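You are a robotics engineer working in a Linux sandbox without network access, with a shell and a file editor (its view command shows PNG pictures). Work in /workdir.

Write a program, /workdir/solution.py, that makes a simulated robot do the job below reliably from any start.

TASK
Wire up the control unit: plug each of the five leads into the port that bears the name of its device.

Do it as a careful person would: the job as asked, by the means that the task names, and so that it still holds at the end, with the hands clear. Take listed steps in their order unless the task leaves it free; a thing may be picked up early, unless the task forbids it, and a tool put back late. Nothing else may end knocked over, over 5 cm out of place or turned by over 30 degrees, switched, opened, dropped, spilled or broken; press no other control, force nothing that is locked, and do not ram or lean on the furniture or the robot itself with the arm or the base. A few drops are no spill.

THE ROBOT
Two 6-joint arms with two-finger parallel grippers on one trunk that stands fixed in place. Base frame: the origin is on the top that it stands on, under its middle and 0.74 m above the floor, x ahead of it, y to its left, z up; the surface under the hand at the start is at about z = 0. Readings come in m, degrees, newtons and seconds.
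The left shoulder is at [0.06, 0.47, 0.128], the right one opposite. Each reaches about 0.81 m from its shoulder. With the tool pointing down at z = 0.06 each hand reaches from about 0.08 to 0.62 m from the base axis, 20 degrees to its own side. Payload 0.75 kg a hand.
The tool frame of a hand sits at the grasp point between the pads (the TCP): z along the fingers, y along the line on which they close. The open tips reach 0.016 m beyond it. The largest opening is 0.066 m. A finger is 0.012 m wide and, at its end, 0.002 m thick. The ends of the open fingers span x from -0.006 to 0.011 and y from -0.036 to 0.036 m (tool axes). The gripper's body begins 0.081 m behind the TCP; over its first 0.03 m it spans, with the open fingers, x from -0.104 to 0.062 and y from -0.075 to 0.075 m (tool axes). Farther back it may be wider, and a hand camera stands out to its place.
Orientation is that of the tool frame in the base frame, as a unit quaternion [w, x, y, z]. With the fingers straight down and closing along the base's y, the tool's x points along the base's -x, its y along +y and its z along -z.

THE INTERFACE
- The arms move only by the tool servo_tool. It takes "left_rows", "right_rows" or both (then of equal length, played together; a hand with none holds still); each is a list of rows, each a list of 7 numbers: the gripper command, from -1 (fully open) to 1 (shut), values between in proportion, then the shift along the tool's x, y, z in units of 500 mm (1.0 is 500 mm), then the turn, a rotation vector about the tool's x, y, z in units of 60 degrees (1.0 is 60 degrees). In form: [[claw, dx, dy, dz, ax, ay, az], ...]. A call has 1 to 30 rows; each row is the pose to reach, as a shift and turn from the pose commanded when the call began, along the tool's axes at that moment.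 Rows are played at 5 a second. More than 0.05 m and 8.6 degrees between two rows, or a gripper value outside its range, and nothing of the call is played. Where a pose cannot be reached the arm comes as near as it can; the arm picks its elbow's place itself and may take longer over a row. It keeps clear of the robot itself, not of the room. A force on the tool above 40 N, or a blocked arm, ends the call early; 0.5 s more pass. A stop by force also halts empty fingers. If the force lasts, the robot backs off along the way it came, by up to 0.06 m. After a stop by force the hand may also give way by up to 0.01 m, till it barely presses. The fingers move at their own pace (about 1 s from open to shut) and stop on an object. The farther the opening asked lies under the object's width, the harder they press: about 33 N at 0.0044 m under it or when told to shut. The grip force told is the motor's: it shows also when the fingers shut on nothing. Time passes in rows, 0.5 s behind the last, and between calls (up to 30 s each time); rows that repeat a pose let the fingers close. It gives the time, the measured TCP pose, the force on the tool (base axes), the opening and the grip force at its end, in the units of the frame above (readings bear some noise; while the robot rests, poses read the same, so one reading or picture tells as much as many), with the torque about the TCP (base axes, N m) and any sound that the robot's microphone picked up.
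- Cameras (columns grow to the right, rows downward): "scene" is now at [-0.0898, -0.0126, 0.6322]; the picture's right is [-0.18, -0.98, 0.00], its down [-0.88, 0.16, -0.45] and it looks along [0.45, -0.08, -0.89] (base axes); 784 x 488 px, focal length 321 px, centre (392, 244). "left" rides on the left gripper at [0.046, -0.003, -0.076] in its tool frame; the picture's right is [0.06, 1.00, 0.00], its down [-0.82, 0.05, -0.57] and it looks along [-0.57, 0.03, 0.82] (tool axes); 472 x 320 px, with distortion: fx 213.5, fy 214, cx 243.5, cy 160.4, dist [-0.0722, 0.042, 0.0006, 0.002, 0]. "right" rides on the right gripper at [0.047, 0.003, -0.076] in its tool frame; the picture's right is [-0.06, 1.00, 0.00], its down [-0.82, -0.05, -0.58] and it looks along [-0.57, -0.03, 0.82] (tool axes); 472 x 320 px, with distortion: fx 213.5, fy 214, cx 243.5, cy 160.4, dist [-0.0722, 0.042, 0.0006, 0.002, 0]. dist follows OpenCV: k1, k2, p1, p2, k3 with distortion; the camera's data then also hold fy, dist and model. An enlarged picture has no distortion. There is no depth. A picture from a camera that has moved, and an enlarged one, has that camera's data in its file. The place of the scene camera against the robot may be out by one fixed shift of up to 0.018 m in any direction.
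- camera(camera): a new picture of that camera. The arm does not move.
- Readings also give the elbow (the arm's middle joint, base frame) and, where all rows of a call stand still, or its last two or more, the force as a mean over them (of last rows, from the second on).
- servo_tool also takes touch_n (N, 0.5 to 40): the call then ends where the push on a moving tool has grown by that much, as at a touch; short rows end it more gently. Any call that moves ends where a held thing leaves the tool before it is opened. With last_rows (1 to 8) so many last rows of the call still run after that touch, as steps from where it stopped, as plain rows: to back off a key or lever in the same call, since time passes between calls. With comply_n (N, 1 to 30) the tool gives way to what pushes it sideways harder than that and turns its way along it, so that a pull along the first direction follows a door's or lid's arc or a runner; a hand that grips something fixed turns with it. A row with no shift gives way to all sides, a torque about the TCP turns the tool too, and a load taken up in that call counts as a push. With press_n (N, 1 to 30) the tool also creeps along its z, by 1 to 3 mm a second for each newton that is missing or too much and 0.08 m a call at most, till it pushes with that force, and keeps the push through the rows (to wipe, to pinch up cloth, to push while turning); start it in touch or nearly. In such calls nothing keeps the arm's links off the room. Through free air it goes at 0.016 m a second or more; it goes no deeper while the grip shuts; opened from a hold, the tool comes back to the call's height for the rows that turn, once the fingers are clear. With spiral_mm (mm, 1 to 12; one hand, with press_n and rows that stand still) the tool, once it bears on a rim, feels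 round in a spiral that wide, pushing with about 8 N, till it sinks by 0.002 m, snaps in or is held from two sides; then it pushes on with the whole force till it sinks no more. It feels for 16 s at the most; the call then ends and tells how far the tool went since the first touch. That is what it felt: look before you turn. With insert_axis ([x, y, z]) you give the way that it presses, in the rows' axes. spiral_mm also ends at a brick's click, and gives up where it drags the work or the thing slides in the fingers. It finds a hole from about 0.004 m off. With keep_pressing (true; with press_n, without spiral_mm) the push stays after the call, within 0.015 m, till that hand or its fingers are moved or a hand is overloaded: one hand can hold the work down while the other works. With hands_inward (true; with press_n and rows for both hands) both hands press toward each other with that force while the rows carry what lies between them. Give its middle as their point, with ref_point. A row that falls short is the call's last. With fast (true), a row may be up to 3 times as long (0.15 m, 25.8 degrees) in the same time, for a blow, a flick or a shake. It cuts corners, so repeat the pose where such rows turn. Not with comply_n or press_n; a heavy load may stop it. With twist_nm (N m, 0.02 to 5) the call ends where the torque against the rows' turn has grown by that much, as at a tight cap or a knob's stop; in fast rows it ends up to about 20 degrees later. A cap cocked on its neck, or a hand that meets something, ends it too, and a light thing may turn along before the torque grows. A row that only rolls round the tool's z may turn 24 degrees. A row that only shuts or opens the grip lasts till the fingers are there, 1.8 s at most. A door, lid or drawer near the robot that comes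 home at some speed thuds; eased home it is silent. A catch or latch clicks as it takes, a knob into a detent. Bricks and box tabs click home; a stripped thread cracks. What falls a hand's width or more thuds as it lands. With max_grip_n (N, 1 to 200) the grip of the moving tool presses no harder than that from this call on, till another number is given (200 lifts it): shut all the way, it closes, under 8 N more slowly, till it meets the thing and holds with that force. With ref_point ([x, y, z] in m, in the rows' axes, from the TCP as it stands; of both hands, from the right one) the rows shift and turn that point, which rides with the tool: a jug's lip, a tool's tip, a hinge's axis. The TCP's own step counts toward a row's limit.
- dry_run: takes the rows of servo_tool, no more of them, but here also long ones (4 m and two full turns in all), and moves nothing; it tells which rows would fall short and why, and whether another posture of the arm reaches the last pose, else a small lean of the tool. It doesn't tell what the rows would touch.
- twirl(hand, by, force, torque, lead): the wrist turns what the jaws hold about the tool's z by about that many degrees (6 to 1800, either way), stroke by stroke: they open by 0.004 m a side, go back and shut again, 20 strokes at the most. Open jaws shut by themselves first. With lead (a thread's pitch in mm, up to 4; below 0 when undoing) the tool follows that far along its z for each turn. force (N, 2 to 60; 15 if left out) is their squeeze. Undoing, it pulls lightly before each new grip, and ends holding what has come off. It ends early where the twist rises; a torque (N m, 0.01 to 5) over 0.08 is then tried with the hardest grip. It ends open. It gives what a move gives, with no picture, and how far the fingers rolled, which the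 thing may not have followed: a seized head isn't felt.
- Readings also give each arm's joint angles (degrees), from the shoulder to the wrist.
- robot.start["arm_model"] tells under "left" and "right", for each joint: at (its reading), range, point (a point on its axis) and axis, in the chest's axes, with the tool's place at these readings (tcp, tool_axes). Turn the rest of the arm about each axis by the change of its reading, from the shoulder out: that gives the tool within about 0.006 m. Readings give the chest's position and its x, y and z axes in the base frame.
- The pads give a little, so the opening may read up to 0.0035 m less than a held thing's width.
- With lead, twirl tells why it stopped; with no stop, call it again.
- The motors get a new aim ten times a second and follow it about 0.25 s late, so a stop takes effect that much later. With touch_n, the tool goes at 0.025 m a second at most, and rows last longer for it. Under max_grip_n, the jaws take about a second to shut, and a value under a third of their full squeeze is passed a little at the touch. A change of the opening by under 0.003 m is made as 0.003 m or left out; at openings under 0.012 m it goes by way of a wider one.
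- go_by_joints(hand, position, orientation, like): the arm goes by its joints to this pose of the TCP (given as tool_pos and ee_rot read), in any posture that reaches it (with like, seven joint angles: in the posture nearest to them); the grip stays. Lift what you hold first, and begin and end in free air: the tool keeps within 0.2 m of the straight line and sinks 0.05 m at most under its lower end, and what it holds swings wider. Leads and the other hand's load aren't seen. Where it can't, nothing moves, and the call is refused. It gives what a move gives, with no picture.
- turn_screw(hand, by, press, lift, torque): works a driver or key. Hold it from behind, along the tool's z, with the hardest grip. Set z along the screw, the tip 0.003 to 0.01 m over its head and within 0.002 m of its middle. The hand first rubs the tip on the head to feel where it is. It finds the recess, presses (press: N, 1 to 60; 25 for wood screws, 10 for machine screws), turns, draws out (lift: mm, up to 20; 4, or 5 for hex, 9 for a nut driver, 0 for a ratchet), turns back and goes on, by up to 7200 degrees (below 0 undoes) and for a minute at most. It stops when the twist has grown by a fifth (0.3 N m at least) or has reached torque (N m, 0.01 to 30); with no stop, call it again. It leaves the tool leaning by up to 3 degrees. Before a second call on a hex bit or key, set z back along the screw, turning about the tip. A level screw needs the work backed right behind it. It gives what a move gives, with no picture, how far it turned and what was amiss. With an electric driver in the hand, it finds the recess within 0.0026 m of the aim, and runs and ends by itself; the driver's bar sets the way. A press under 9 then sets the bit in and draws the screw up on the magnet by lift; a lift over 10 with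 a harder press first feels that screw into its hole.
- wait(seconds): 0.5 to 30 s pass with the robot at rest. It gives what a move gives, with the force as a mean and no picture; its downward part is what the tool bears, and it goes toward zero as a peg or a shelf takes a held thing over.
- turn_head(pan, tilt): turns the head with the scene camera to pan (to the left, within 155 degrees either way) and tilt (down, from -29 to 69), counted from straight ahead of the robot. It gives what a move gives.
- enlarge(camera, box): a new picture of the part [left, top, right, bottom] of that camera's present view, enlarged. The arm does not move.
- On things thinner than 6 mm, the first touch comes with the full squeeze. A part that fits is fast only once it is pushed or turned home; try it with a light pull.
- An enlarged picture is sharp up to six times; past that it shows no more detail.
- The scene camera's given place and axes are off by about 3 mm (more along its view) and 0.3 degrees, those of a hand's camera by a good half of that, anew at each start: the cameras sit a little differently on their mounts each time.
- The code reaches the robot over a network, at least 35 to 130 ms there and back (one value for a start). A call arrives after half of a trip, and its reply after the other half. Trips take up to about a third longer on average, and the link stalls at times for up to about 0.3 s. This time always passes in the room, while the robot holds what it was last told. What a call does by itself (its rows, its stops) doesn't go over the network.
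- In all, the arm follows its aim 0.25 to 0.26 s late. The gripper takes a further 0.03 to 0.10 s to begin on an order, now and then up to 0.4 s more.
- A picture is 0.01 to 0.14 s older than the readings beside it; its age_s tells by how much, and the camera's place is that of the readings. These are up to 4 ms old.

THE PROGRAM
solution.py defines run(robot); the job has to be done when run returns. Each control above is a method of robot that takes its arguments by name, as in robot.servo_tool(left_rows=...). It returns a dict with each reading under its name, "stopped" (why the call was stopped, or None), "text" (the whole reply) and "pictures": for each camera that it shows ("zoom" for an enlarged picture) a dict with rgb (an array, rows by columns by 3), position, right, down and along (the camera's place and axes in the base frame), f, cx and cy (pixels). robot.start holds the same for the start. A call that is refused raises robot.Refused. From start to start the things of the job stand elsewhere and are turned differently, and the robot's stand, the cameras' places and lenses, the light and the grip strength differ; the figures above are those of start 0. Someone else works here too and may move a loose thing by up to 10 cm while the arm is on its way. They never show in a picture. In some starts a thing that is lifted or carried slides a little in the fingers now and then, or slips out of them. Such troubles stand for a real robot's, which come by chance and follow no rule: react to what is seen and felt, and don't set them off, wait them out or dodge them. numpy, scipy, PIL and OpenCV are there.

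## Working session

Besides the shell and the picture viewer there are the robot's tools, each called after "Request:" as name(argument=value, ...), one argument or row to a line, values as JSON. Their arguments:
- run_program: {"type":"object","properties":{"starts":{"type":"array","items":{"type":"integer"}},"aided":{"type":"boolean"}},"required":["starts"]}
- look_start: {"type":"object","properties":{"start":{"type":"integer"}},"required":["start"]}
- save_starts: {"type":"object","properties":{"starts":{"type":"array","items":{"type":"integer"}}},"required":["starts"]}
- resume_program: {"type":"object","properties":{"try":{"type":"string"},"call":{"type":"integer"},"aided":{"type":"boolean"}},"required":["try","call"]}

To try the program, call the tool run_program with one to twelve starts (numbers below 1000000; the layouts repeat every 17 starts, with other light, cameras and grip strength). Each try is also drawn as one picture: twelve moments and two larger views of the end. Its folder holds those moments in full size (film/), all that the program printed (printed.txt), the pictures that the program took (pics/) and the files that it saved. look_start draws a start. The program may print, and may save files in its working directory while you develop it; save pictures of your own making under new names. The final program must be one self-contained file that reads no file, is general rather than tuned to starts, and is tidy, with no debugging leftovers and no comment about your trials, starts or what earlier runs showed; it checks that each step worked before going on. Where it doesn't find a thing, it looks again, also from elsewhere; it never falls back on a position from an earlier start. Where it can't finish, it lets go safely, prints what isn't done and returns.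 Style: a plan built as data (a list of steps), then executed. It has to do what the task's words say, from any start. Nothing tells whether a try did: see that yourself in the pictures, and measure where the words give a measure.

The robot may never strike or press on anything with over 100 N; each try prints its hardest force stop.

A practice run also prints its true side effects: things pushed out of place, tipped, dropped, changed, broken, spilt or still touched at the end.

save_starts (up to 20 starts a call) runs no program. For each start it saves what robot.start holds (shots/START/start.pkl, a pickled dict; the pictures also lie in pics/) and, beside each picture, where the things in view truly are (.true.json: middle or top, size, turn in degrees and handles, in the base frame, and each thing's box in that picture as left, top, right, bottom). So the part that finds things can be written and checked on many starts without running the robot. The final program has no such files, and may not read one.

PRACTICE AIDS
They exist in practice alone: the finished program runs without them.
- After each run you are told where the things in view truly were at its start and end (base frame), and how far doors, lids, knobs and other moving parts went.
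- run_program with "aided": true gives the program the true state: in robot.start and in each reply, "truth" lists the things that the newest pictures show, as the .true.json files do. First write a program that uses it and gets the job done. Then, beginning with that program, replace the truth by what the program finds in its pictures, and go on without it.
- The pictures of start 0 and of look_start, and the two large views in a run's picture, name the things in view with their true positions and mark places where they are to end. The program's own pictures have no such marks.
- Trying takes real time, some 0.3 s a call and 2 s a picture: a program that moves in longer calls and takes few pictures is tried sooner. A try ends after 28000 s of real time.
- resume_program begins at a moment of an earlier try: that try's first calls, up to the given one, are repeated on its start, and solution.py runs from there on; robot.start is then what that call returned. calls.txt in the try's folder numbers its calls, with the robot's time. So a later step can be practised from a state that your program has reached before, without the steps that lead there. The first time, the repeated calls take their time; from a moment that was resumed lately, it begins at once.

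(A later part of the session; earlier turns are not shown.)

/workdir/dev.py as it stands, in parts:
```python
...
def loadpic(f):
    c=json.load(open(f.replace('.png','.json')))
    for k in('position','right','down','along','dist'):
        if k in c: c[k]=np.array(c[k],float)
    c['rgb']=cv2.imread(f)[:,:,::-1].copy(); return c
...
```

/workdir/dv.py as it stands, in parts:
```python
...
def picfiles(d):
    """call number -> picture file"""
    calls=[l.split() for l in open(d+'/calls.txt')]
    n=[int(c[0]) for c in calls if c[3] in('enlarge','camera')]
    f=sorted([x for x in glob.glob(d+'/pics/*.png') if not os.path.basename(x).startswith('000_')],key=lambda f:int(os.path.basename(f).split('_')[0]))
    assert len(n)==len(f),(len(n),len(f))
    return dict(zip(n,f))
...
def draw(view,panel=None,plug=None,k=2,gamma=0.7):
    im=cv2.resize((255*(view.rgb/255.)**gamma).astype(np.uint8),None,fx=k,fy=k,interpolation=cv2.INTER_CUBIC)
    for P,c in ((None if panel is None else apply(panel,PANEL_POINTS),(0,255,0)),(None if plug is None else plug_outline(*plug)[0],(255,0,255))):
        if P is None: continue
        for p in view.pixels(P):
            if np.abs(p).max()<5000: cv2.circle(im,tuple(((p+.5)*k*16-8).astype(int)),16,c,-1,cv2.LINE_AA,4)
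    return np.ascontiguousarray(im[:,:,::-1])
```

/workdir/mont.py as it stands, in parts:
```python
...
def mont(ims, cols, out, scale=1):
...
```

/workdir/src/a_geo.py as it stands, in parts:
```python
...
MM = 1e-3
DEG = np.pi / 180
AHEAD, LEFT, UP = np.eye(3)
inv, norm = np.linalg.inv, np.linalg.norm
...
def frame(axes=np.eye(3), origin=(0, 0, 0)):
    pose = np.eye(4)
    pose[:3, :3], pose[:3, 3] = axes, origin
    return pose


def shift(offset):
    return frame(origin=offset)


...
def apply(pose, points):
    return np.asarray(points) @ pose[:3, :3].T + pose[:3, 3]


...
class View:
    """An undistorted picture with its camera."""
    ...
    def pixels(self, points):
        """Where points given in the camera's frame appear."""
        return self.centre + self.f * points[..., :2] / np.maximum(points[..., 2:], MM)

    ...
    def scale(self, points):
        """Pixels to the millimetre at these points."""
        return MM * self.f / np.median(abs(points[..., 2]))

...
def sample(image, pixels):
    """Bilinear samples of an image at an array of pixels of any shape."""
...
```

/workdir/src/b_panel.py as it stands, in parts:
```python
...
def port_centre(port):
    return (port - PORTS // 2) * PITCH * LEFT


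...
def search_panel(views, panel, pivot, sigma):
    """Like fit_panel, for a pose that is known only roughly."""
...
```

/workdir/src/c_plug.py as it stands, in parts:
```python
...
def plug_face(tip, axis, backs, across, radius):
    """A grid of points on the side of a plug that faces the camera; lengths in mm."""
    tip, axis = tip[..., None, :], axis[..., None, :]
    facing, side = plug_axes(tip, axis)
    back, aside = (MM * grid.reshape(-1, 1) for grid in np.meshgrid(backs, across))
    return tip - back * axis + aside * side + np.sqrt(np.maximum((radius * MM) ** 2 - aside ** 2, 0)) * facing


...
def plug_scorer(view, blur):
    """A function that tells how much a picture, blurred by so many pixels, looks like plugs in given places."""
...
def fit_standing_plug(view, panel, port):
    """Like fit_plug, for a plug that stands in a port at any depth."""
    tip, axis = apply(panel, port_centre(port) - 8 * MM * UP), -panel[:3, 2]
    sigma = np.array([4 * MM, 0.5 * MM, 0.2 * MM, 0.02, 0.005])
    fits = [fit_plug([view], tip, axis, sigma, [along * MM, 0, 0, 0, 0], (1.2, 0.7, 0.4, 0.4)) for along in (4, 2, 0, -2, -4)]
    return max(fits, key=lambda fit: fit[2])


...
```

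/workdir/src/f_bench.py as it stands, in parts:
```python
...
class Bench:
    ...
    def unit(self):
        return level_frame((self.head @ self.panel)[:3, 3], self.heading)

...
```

View /workdir/runs/013_start1/film.png

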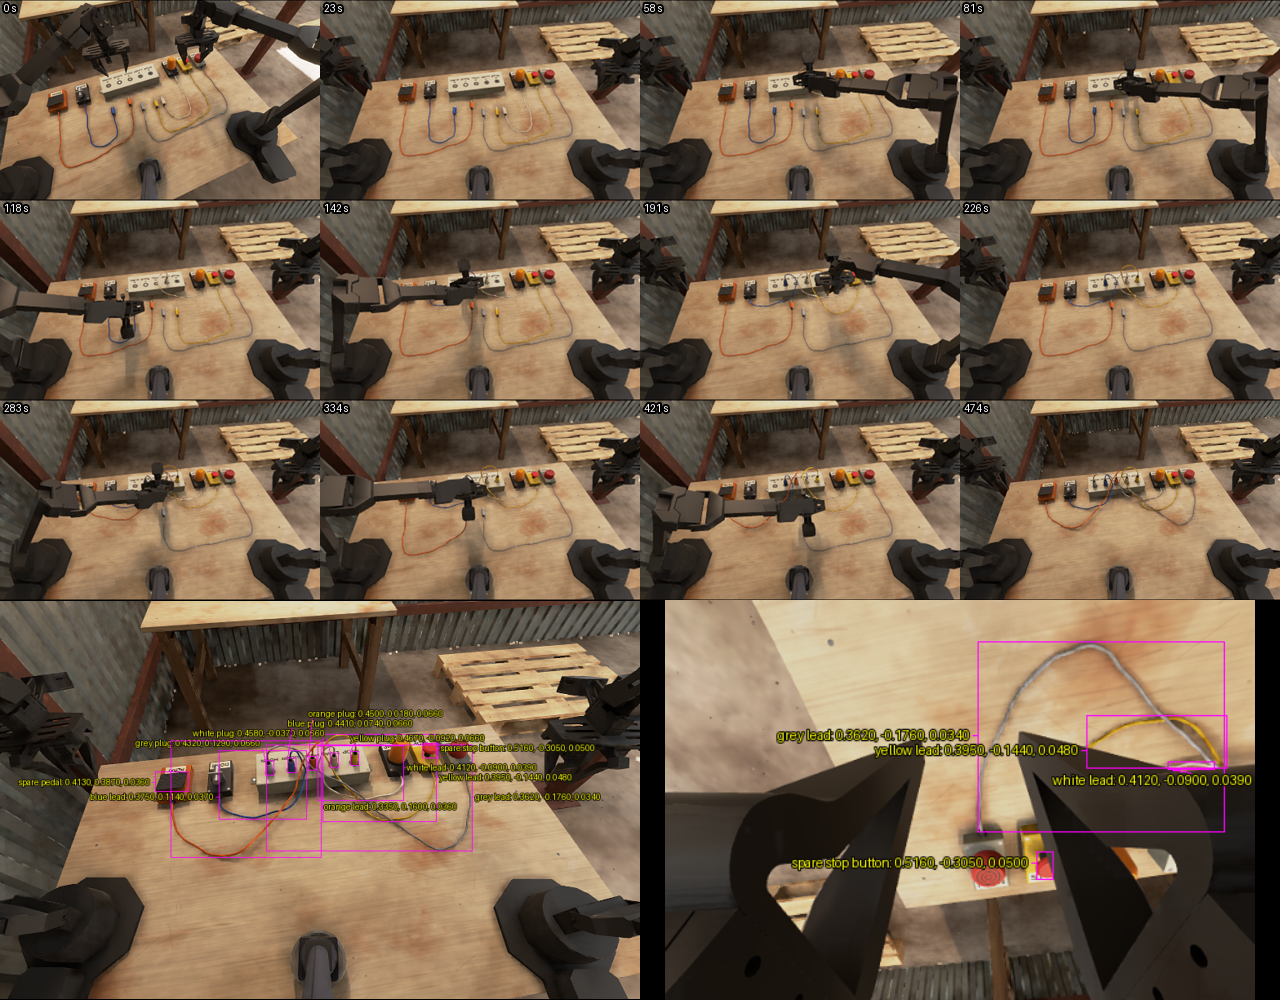

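```bash
cd /workdir && grep -v "held\|follow" runs/013_start1/log.txt | cut -c1-150 | tail -n +231 | grep -v "^  tip .* cam" ; echo; grep -v "held\|follow" runs/013_start0/log.txt | cut -c1-150 | awk '/port 1  seat/{p=1} p' | head -90
```

```text
snapshot 305
 slid [0.6 0.2 2.0]
  names (0.02 0.20 0)
 offset [4.1 12.1 2.5] [3.1 11.2 4.2] [-0.9 0.6 2.6]
-- The lead for port 3  enter 310 376.60
  press 5 3.00
-- The lead for port 3  seat 331 389.80
 variant 0
  press 8 0.00
  press 12 0.00
  press 15 0.00
   ! 338 servo_tool (heard: snap) None
  press 18 0.00
  press 21 0.00
 stands [0.1 0.3 -8.0] 0.66
 variant 0
  press 8 0.00
  press 12 0.00
  press 15 0.00
 stands [0.1 -0.2 -11.9] 0.68
-- The lead for port 3  withdraw 355 404.40
-- The lead for port 5  find 358 412.10
plug [285.5 -16.6 9.4] 1.70 [-0.26 -0.17 0.00] 0.80 moved 0.11
-- The lead for port 5  lay_out 359 412.10
arm left 0.04 0.00 [14.6 -15.2 12.2]
-- The lead for port 5  pick 359 412.10
near (([7.1 8.0 -0.2] [-0.28 -0.19 -0.02] 0.81))
 down [5.6 3.3 24.8] z 18.28 [1.2 -7.8 -1.9]
 down [0.4 0.8 12.9] z 19.41 [0.5 -2.2 2.5]
 down [1.5 0.1 -0.2] z 19.05 [0.80 -1.30 1.20]
 shut 16.40 32.60 [-1.2 1.4 2.8]
-- The lead for port 5  carry 370 430.00
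snapshot 373
 slid [-0.8 2.9 0.6]
  names (0.00 0.04 0.00)
 offset [14.6 -15.2 12.2] [17.3 -18.1 11.5] [-4.6 -5.3 4.0]
-- The lead for port 5  enter 378 440.50
  press 5 3.00
-- The lead for port 5  seat 391 449.70
 variant 2
  press 8 0.00
  press 12 8.00
   ! 396 servo_tool (heard: snap) None
  press 15 8.00
  press 18 8.00
 stands [-0.0 0.1 -11.8] 0.78
-- The lead for port 5  withdraw 402 465.20
-- Checking the plugs inspect 405 472.40
inspect 1 True -11.99 0.84 0.53
inspect 3 True -11.92 0.89 0.67
inspect 0 True -11.80 0.83 0.68
inspect 2 True -11.22 0.83 0.61
inspect 4 True -12.04 0.92 0.65
snapshot 407

-- The lead for port 1  seat 149 178.10
 variant 1
  press 8 0.00
  tip [-0.4 -0.1 -3.5] dir [-0.24 0.01] cam [-1.4 -38.0 95.6] 0.86 rings 1.75 F [1.3 0.5 6.2]
  press 12 4.00
  tip [-0.8 -0.0 -7.8] dir [-0.22 0.44] cam [-1.4 -38.0 95.6] 0.82 rings 1.60 F [6.0 6.8 5.2]
   ! 154 servo_tool (heard: snap) None
  press 15 4.00
  tip [-0.8 -0.2 -11.1] dir [-0.41 0.18] cam [-1.5 -38.0 95.6] 0.72 rings 1.51 F [6.3 6.8 7.0]
  press 18 4.00
  tip [-1.0 -0.1 -12.0] dir [-0.43 0.28] cam [-1.5 -37.0 95.6] 0.70 rings 1.47 F [6.1 7.6 10.3]
  press 21 4.00
  tip [-1.4 -0.4 -12.0] dir [-0.65 0.21] cam [-1.6 -34.1 95.3] 0.71 rings 1.40 F [7.1 7.8 11.9]
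 stands [0.1 -0.1 -3.8] 0.70
  tip [0.6 -0.6 -4.1] dir [-0.21 -0.26] cam [-1.1 -25.7 96.6] 0.70 rings 1.40 F [3.4 3.3 1.0]
 variant 1
  press 8 0.00
  tip [0.5 -0.8 -4.0] dir [-0.03 -1.18] cam [-1.3 -25.6 96.6] 0.63 rings 1.44 F [-0.8 0.2 9.9]
  press 12 4.00
  tip [0.2 -0.8 -4.0] dir [-0.02 -0.18] cam [-1.3 -25.8 96.6] 0.83 rings 1.47 F [6.9 6.2 6.1]
  press 15 4.00
  tip [0.3 -0.9 -3.9] dir [0.18 0.02] cam [-1.4 -25.7 96.6] 0.80 rings 1.53 F [6.4 7.7 9.4]
  press 18 4.00
  tip [0.2 -0.8 -3.5] dir [-0.18 0.33] cam [-1.2 -25.3 96.6] 0.72 rings 1.53 F [5.3 6.6 11.9]
  press 21 4.00
  tip [0.0 -0.9 -3.8] dir [-0.21 -0.25] cam [-1.4 -25.5 96.6] 0.72 rings 1.49 F [6.2 5.2 14.8]
  press 21 8.00
  tip [0.2 -1.2 -3.9] dir [-0.18 -0.42] cam [-1.7 -25.7 96.6] 0.66 rings 1.51 F [6.3 5.7 15.0]
  press 24 8.00
  tip [0.2 -1.3 -3.9] dir [-0.30 -0.30] cam [-1.8 -25.7 96.6] 0.70 rings 1.49 F [5.9 5.4 18.0]
 stands [-0.1 -1.0 -5.4] 0.90
  tip [-0.3 -0.8 -5.6] dir [-0.05 0.38] cam [-1.6 -27.9 96.2] 0.73 rings 1.54 F [-0.80 -1.40 -0.50]
 variant 1
  press 8 0.00
  tip [-0.1 -0.5 -6.1] dir [-0.12 0.52] cam [-1.4 -28.3 96.2] 0.76 rings 1.54 F [-4.8 -5.2 11.5]
  press 12 4.00
  tip [-0.1 -0.5 -5.7] dir [-0.16 0.36] cam [-1.2 -27.7 96.2] 0.78 rings 1.53 F [4.6 5.6 7.2]
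  press 15 4.00
  tip [-0.2 -0.5 -6.0] dir [-0.13 -0.20] cam [-1.4 -27.9 96.2] 0.86 rings 1.51 F [5.7 7.3 8.4]
  press 18 4.00
  tip [-0.2 -0.8 -6.5] dir [-0.03 -0.39] cam [-1.7 -28.3 96.2] 0.81 rings 1.49 F [5.5 6.2 12.1]
  press 21 4.00
  tip [-0.3 -0.2 -6.3] dir [-0.14 0.60] cam [-1.1 -28.2 96.2] 0.62 rings 1.53 F [6.9 6.9 15.0]
  press 21 8.00
  tip [-0.3 -0.8 -6.2] dir [-0.22 -0.09] cam [-1.6 -28.0 96.2] 0.79 rings 1.47 F [5.5 5.9 14.0]
  press 24 8.00
  tip [-0.4 -0.7 -6.8] dir [-0.37 0.40] cam [-1.5 -28.5 96.2] 0.69 rings 1.47 F [6.8 6.3 17.7]
 stands [-0.2 -0.1 -6.9] 0.81
  tip [1.0 -2.6 -7.3] dir [-0.09 0.38] cam [-3.3 -29.1 98.7] 0.72 rings 1.51 F [3.2 4.2 0.1]
TROUBLE The lead for port 1 from the right its plug does not go home
-- The lead for port 1  let_go 202 247.90
   ! 204 servo_tool () stopped in row 2 (right hand): the force on the tool passed its limit at 40 N (the readings are from after the stop); the comma
TROUBLE The lead for port 1 from the right the right arm was stopped: stopped in row 2 (right hand): the force on the tool passed its limit at 40 N (t
-- The lead for port 1  let_go 204 249.90
   ! 206 servo_tool () stopped in row 3 (right hand): the force on the tool passed its limit at 40 N (the readings are from after the stop); the comma
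TROUBLE The lead for port 1 from the right the right arm was stopped: stopped in row 3 (right hand): the force on the tool passed its limit at 40 N (t
-- The lead for port 1  let_go 206 252.20
-- The lead for port 1  find 210 260.00
plug [323.7 397.9 9.2] 80.28 [0.11 -0.17 -0.85] 0.59 moved 499.59
-- The lead for port 1  lay_out 227 317.10
near ()
TROUBLE The lead for port 1 from the right its plug is not where it was seen
-- The lead for port 1  let_go 229 324.50
-- The lead for port 1  find 233 332.50
TROUBLE The lead for port 1 from the right its plug is not in sight
-- The lead for port 1  let_go 250 388.60
-- The lead for port 3  find 254 396.40
plug [257.5 39.0 9.3] 10.63 [0.13 -0.38 -0.77] 0.86 moved 0.20
-- The lead for port 3  lay_out 255 396.40
arm right 0.00 0.00 [20.3 -9.7 -2.0]
-- The lead for port 3  pick 255 396.40
near (([0.41 1.33 0.45] [0.17 -0.37 -0.83] 0.85))
 down [-0.4 -1.6 19.0] z 8.90 [-0.8 -4.7 1.0]
 down [0.2 0.1 11.7] z 8.90 [-1.4 -2.0 1.8]
 down [-0.43 1.42 -0.49] z 9.09 [0.0 1.2 1.6]
 shut 17.50 33.30 [-0.50 -0.90 1.00]
-- The lead for port 3  carry 266 414.10
snapshot 269
 slid [0.6 0.9 2.1]
  names (0.00 0.15 0.00)
 offset [20.3 -9.7 -2.0] [20.3 -9.4 -2.9] [2.0 -2.4 -0.2]
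-- The lead for port 3  enter 274 424.80
  tip [-5.2 -2.2 20.2] dir [3.4 -1.0] cam [-1.4 -38.2 96.1] 1.00 rings 2.84 F [-0.9 -2.2 2.1]
  tip [1.3 -1.2 13.8] dir [0.08 -0.17] cam [-1.4 -38.2 96.1] 0.94 rings 2.40 F [-2.3 -4.1 1.0]
  tip [0.7 -0.1 12.3] dir [0.67 -0.20] cam [-1.4 -38.2 96.1] 1.00 rings 2.39 F [0.1 0.1 2.6]
  tip [-1.3 1.4 4.7] dir [-0.13 0.40] cam [-1.4 -38.2 96.1] 1.00 rings 2.51 F [0.1 0.4 2.1]
  tip [-0.2 0.5 2.9] dir [0.21 -0.24] cam [-1.4 -38.2 96.1] 1.00 rings 2.37 F [0.0 -0.2 1.9]
  tip [0.4 -0.2 -1.6] dir [0.30 -0.09] cam [-1.4 -38.1 96.1] 1.00 rings 2.47 F [0.0 0.0 2.7]
-- The lead for port 3  seat 287 431.50
 variant 0
```

```bash
cd /workdir && cat dv.py mont.py; ls runs/013_start0/pics | head -5; grep -n "servo_tool\|enlarge" runs/013_start0/calls.txt | sed -n 150,165p | cut -c1-200
```

```text
from dev import loadpic,glob,pickle,json
from mont import mont
import time,sys,os
exec(''.join(open(f).read() for f in sorted(glob.glob('/workdir/src/[a-e]_*.py'))))
np.set_printoptions(precision=2,suppress=True,linewidth=220)
def picfiles(d):
    """call number -> picture file"""
    calls=[l.split() for l in open(d+'/calls.txt')]
    n=[int(c[0]) for c in calls if c[3] in('enlarge','camera')]
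    f=sorted([x for x in glob.glob(d+'/pics/*.png') if not os.path.basename(x).startswith('000_')],key=lambda f:int(os.path.basename(f).split('_')[0]))
    assert len(n)==len(f),(len(n),len(f))
    return dict(zip(n,f))
def recs(d):
    R=pickle.load(open(d+'/rec.pkl','rb')); F=picfiles(d)
    for r in R: r['files']=[F[r['call']-r['n']+1+i] for i in range(r['n'])]
    return R
def views(r): return [View(loadpic(f)) for f in r['files']]
def draw(view,panel=None,plug=None,k=2,gamma=0.7):
    im=cv2.resize((255*(view.rgb/255.)**gamma).astype(np.uint8),None,fx=k,fy=k,interpolation=cv2.INTER_CUBIC)
    for P,c in ((None if panel is None else apply(panel,PANEL_POINTS),(0,255,0)),(None if plug is None else plug_outline(*plug)[0],(255,0,255))):
        if P is None: continue
        for p in view.pixels(P):
            if np.abs(p).max()<5000: cv2.circle(im,tuple(((p+.5)*k*16-8).astype(int)),16,c,-1,cv2.LINE_AA,4)
    return np.ascontiguousarray(im[:,:,::-1])
import sys, cv2, numpy as np
def mont(ims, cols, out, scale=1):
    h=max(i.shape[0] for i in ims); w=max(i.shape[1] for i in ims)
    rows=(len(ims)+cols-1)//cols
    M=np.zeros((rows*h,cols*w,3),np.uint8)
    for k,i in enumerate(ims):
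        if i.ndim==2: i=cv2.cvtColor(i,cv2.COLOR_GRAY2BGR)
        M[k//cols*h:k//cols*h+i.shape[0],k%cols*w:k%cols*w+i.shape[1]]=i
    if scale!=1: M=cv2.resize(M,None,fx=scale,fy=scale,interpolation=cv2.INTER_CUBIC if scale>1 else cv2.INTER_AREA)
    cv2.imwrite(out,M)
if __name__=='__main__':
    out=sys.argv[1]; cols=int(sys.argv[2]); scale=float(sys.argv[3])
    mont([cv2.imread(f) for f in sys.argv[4:]],cols,out,scale)
000_left.json
000_left.png
000_right.json
000_right.png
000_scene.json
156:156 189.0 s servo_tool
157:157 189.1 s enlarge
158:158 192.3 s servo_tool
159:159 192.4 s enlarge
160:160 193.2 s servo_tool
161:161 194.2 s servo_tool
162:162 194.2 s enlarge
163:163 195.6 s servo_tool
164:164 195.6 s enlarge
165:165 196.9 s servo_tool
166:166 196.9 s enlarge
167:167 200.0 s servo_tool
168:168 200.1 s enlarge
169:169 203.1 s servo_tool
170:170 203.2 s enlarge
171:171 206.3 s servo_tool
```

```bash
cd /workdir && cat > t30.py <<'E'
from dv import *
F=picfiles('runs/013_start0'); G=picfiles('runs/013_start1')
ims=[draw(View(loadpic(F[c])),k=1.4) for c in (153,157,162,164)]+[draw(View(loadpic(G[c])),k=1.4) for c in (64,236)]
mont(ims,2,'view/a.png')
E
python3 t30.py
```

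```text
(no output)
```

View /workdir/view/a.png

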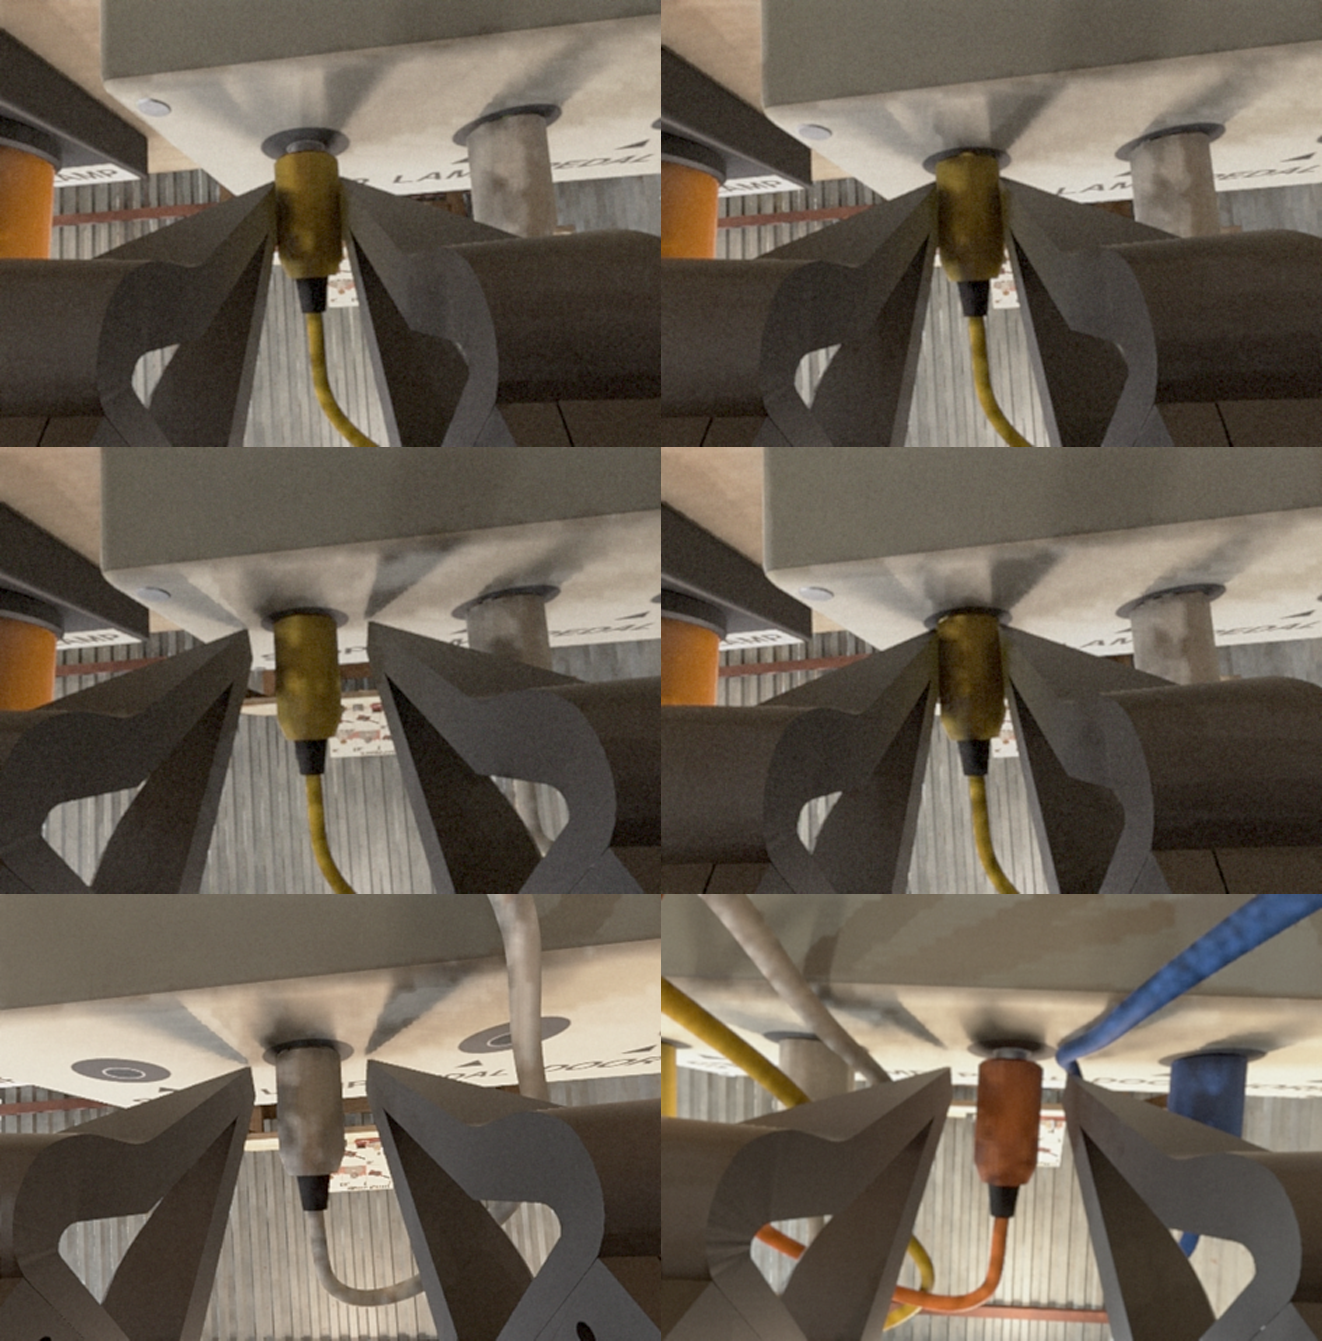

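```bash
cd /workdir && cat > t31.py <<'E'
from dv import *
import re
def log(*a): pass
def boot_scan(view, panel, port):
    axis = -panel[:3, 2]
    depths=np.arange(0, 14, 0.25)
    tips = apply(panel, port_centre(port) - np.outer(depths, MM * UP))
    grey=cv2.GaussianBlur(np.log(view.rgb.max(2)+12),(0,0),0.7)
    def level(backs, r): return sample(grey, view.pixels(plug_face(tips, axis, backs, [-1.2, 0, 1.2], r))).mean(-1)
    c = level([44.5,45.5],6)-level([47,48],4.6)+level([57,58],2.3)-level([54,55],3.6)
    sc=plug_scorer(view,0.4*view.scale(tips))(tips,axis)
    return depths,c,sc
for d in ('runs/013_start0','runs/013_start1'):
    F=picfiles(d); calls=[l.split() for l in open(d+'/calls.txt')]
    port=None; L=open(d+'/log.txt').read().split('\n')
    for i,l in enumerate(L):
        m=re.match(r'-- The lead for port (\d)  seat (\d+)',l)
        if not m: continue
        port=int(m[1])-1; c0=int(m[2])
        c1=int(next(x for x in L[i+1:] if x.startswith('--')).split()[7])
        for c in range(c0+1,c1+1):
            if c in F and calls[c-2][3]=='servo_tool' and calls[c-3][3]=='servo_tool':
                v=View(loadpic(F[c]))
                tip=np.array([-1,-36,95])*MM
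                # nominal orientation
                ax=unit(np.array([0,-1,-0.05])); x=unit(np.cross(np.cross(ax,[0,0,1]),ax))
                R=np.column_stack([x,np.cross(-ax,x),-ax]); guess=frame(R,tip)@shift(-port_centre(port)+11*MM*UP)
                p,sh=search_panel([v],guess,tip,np.repeat([4*MM,5*DEG],3))
                dep,cc,sc=boot_scan(v,p,port)
                t,a,s=fit_standing_plug(v,p,port)
                far=abs(dep-dep[cc.argmax()])>2; far2=abs(dep-dep[sc.argmax()])>2
                print(d[-1],c,port,'rings %.1f'%sh.sum(),'old %.1f %.2f'%(-apply(inv(p),t)[2]*1000,s),'boot %.2f (%.2f/%.2f)'%(dep[cc.argmax()],cc.max(),cc[far].max()),'scorer %.2f (%.2f/%.2f)'%(dep[sc.argmax()],sc.max(),sc[far2].max()))
E
python3 t31.py
```

```text
0 66 1 rings 2.9 old 12.1 0.78 boot 12.00 (2.59/0.27) scorer 12.00 (0.56/0.37)
0 112 3 rings 2.8 old 11.9 0.71 boot 11.75 (1.50/0.31) scorer 12.00 (0.53/0.40)
0 162 0 rings 1.6 old 11.9 0.70 boot 11.75 (2.67/0.17) scorer 12.25 (0.56/0.40)
0 181 0 rings 0.7 old 5.5 0.60 boot 11.25 (0.80/0.09) scorer 12.00 (0.13/0.07)
0 200 0 rings 1.7 old 3.9 0.80 boot 11.50 (2.38/0.53) scorer 12.00 (0.47/0.25)
0 302 2 rings 2.5 old 12.2 0.87 boot 12.00 (2.62/0.18) scorer 12.25 (0.58/0.35)
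0 351 4 rings 1.0 old 11.8 0.49 boot 12.00 (1.59/0.22) scorer 12.25 (0.38/0.22)
1 64 1 rings 2.6 old 11.9 0.72 boot 11.75 (2.66/0.16) scorer 12.25 (0.54/0.37)
1 122 3 rings 2.4 old 12.0 0.70 boot 12.00 (1.71/0.05) scorer 12.50 (0.52/0.38)
1 175 0 rings 0.8 old 3.8 0.49 boot 11.00 (1.91/0.35) scorer 12.75 (0.22/0.19)
1 236 2 rings 2.2 old 8.5 0.81 boot 8.25 (2.56/0.60) scorer 8.50 (0.49/0.38)
1 255 2 rings 1.0 old 11.0 0.38 boot 9.00 (0.04/0.04) scorer 10.75 (0.19/0.10)
1 274 2 rings 2.3 old 10.4 0.71 boot 10.25 (2.34/0.36) scorer 11.00 (0.32/0.25)
1 344 2 rings 1.1 old 11.9 0.63 boot 11.75 (2.27/0.36) scorer 12.25 (0.56/0.40)
1 355 2 rings 2.2 old 11.9 0.68 boot 11.75 (2.04/0.23) scorer 12.00 (0.52/0.29)
1 402 4 rings 0.9 old 12.4 0.52 boot 12.25 (1.56/0.11) scorer 12.25 (0.36/0.18)
```

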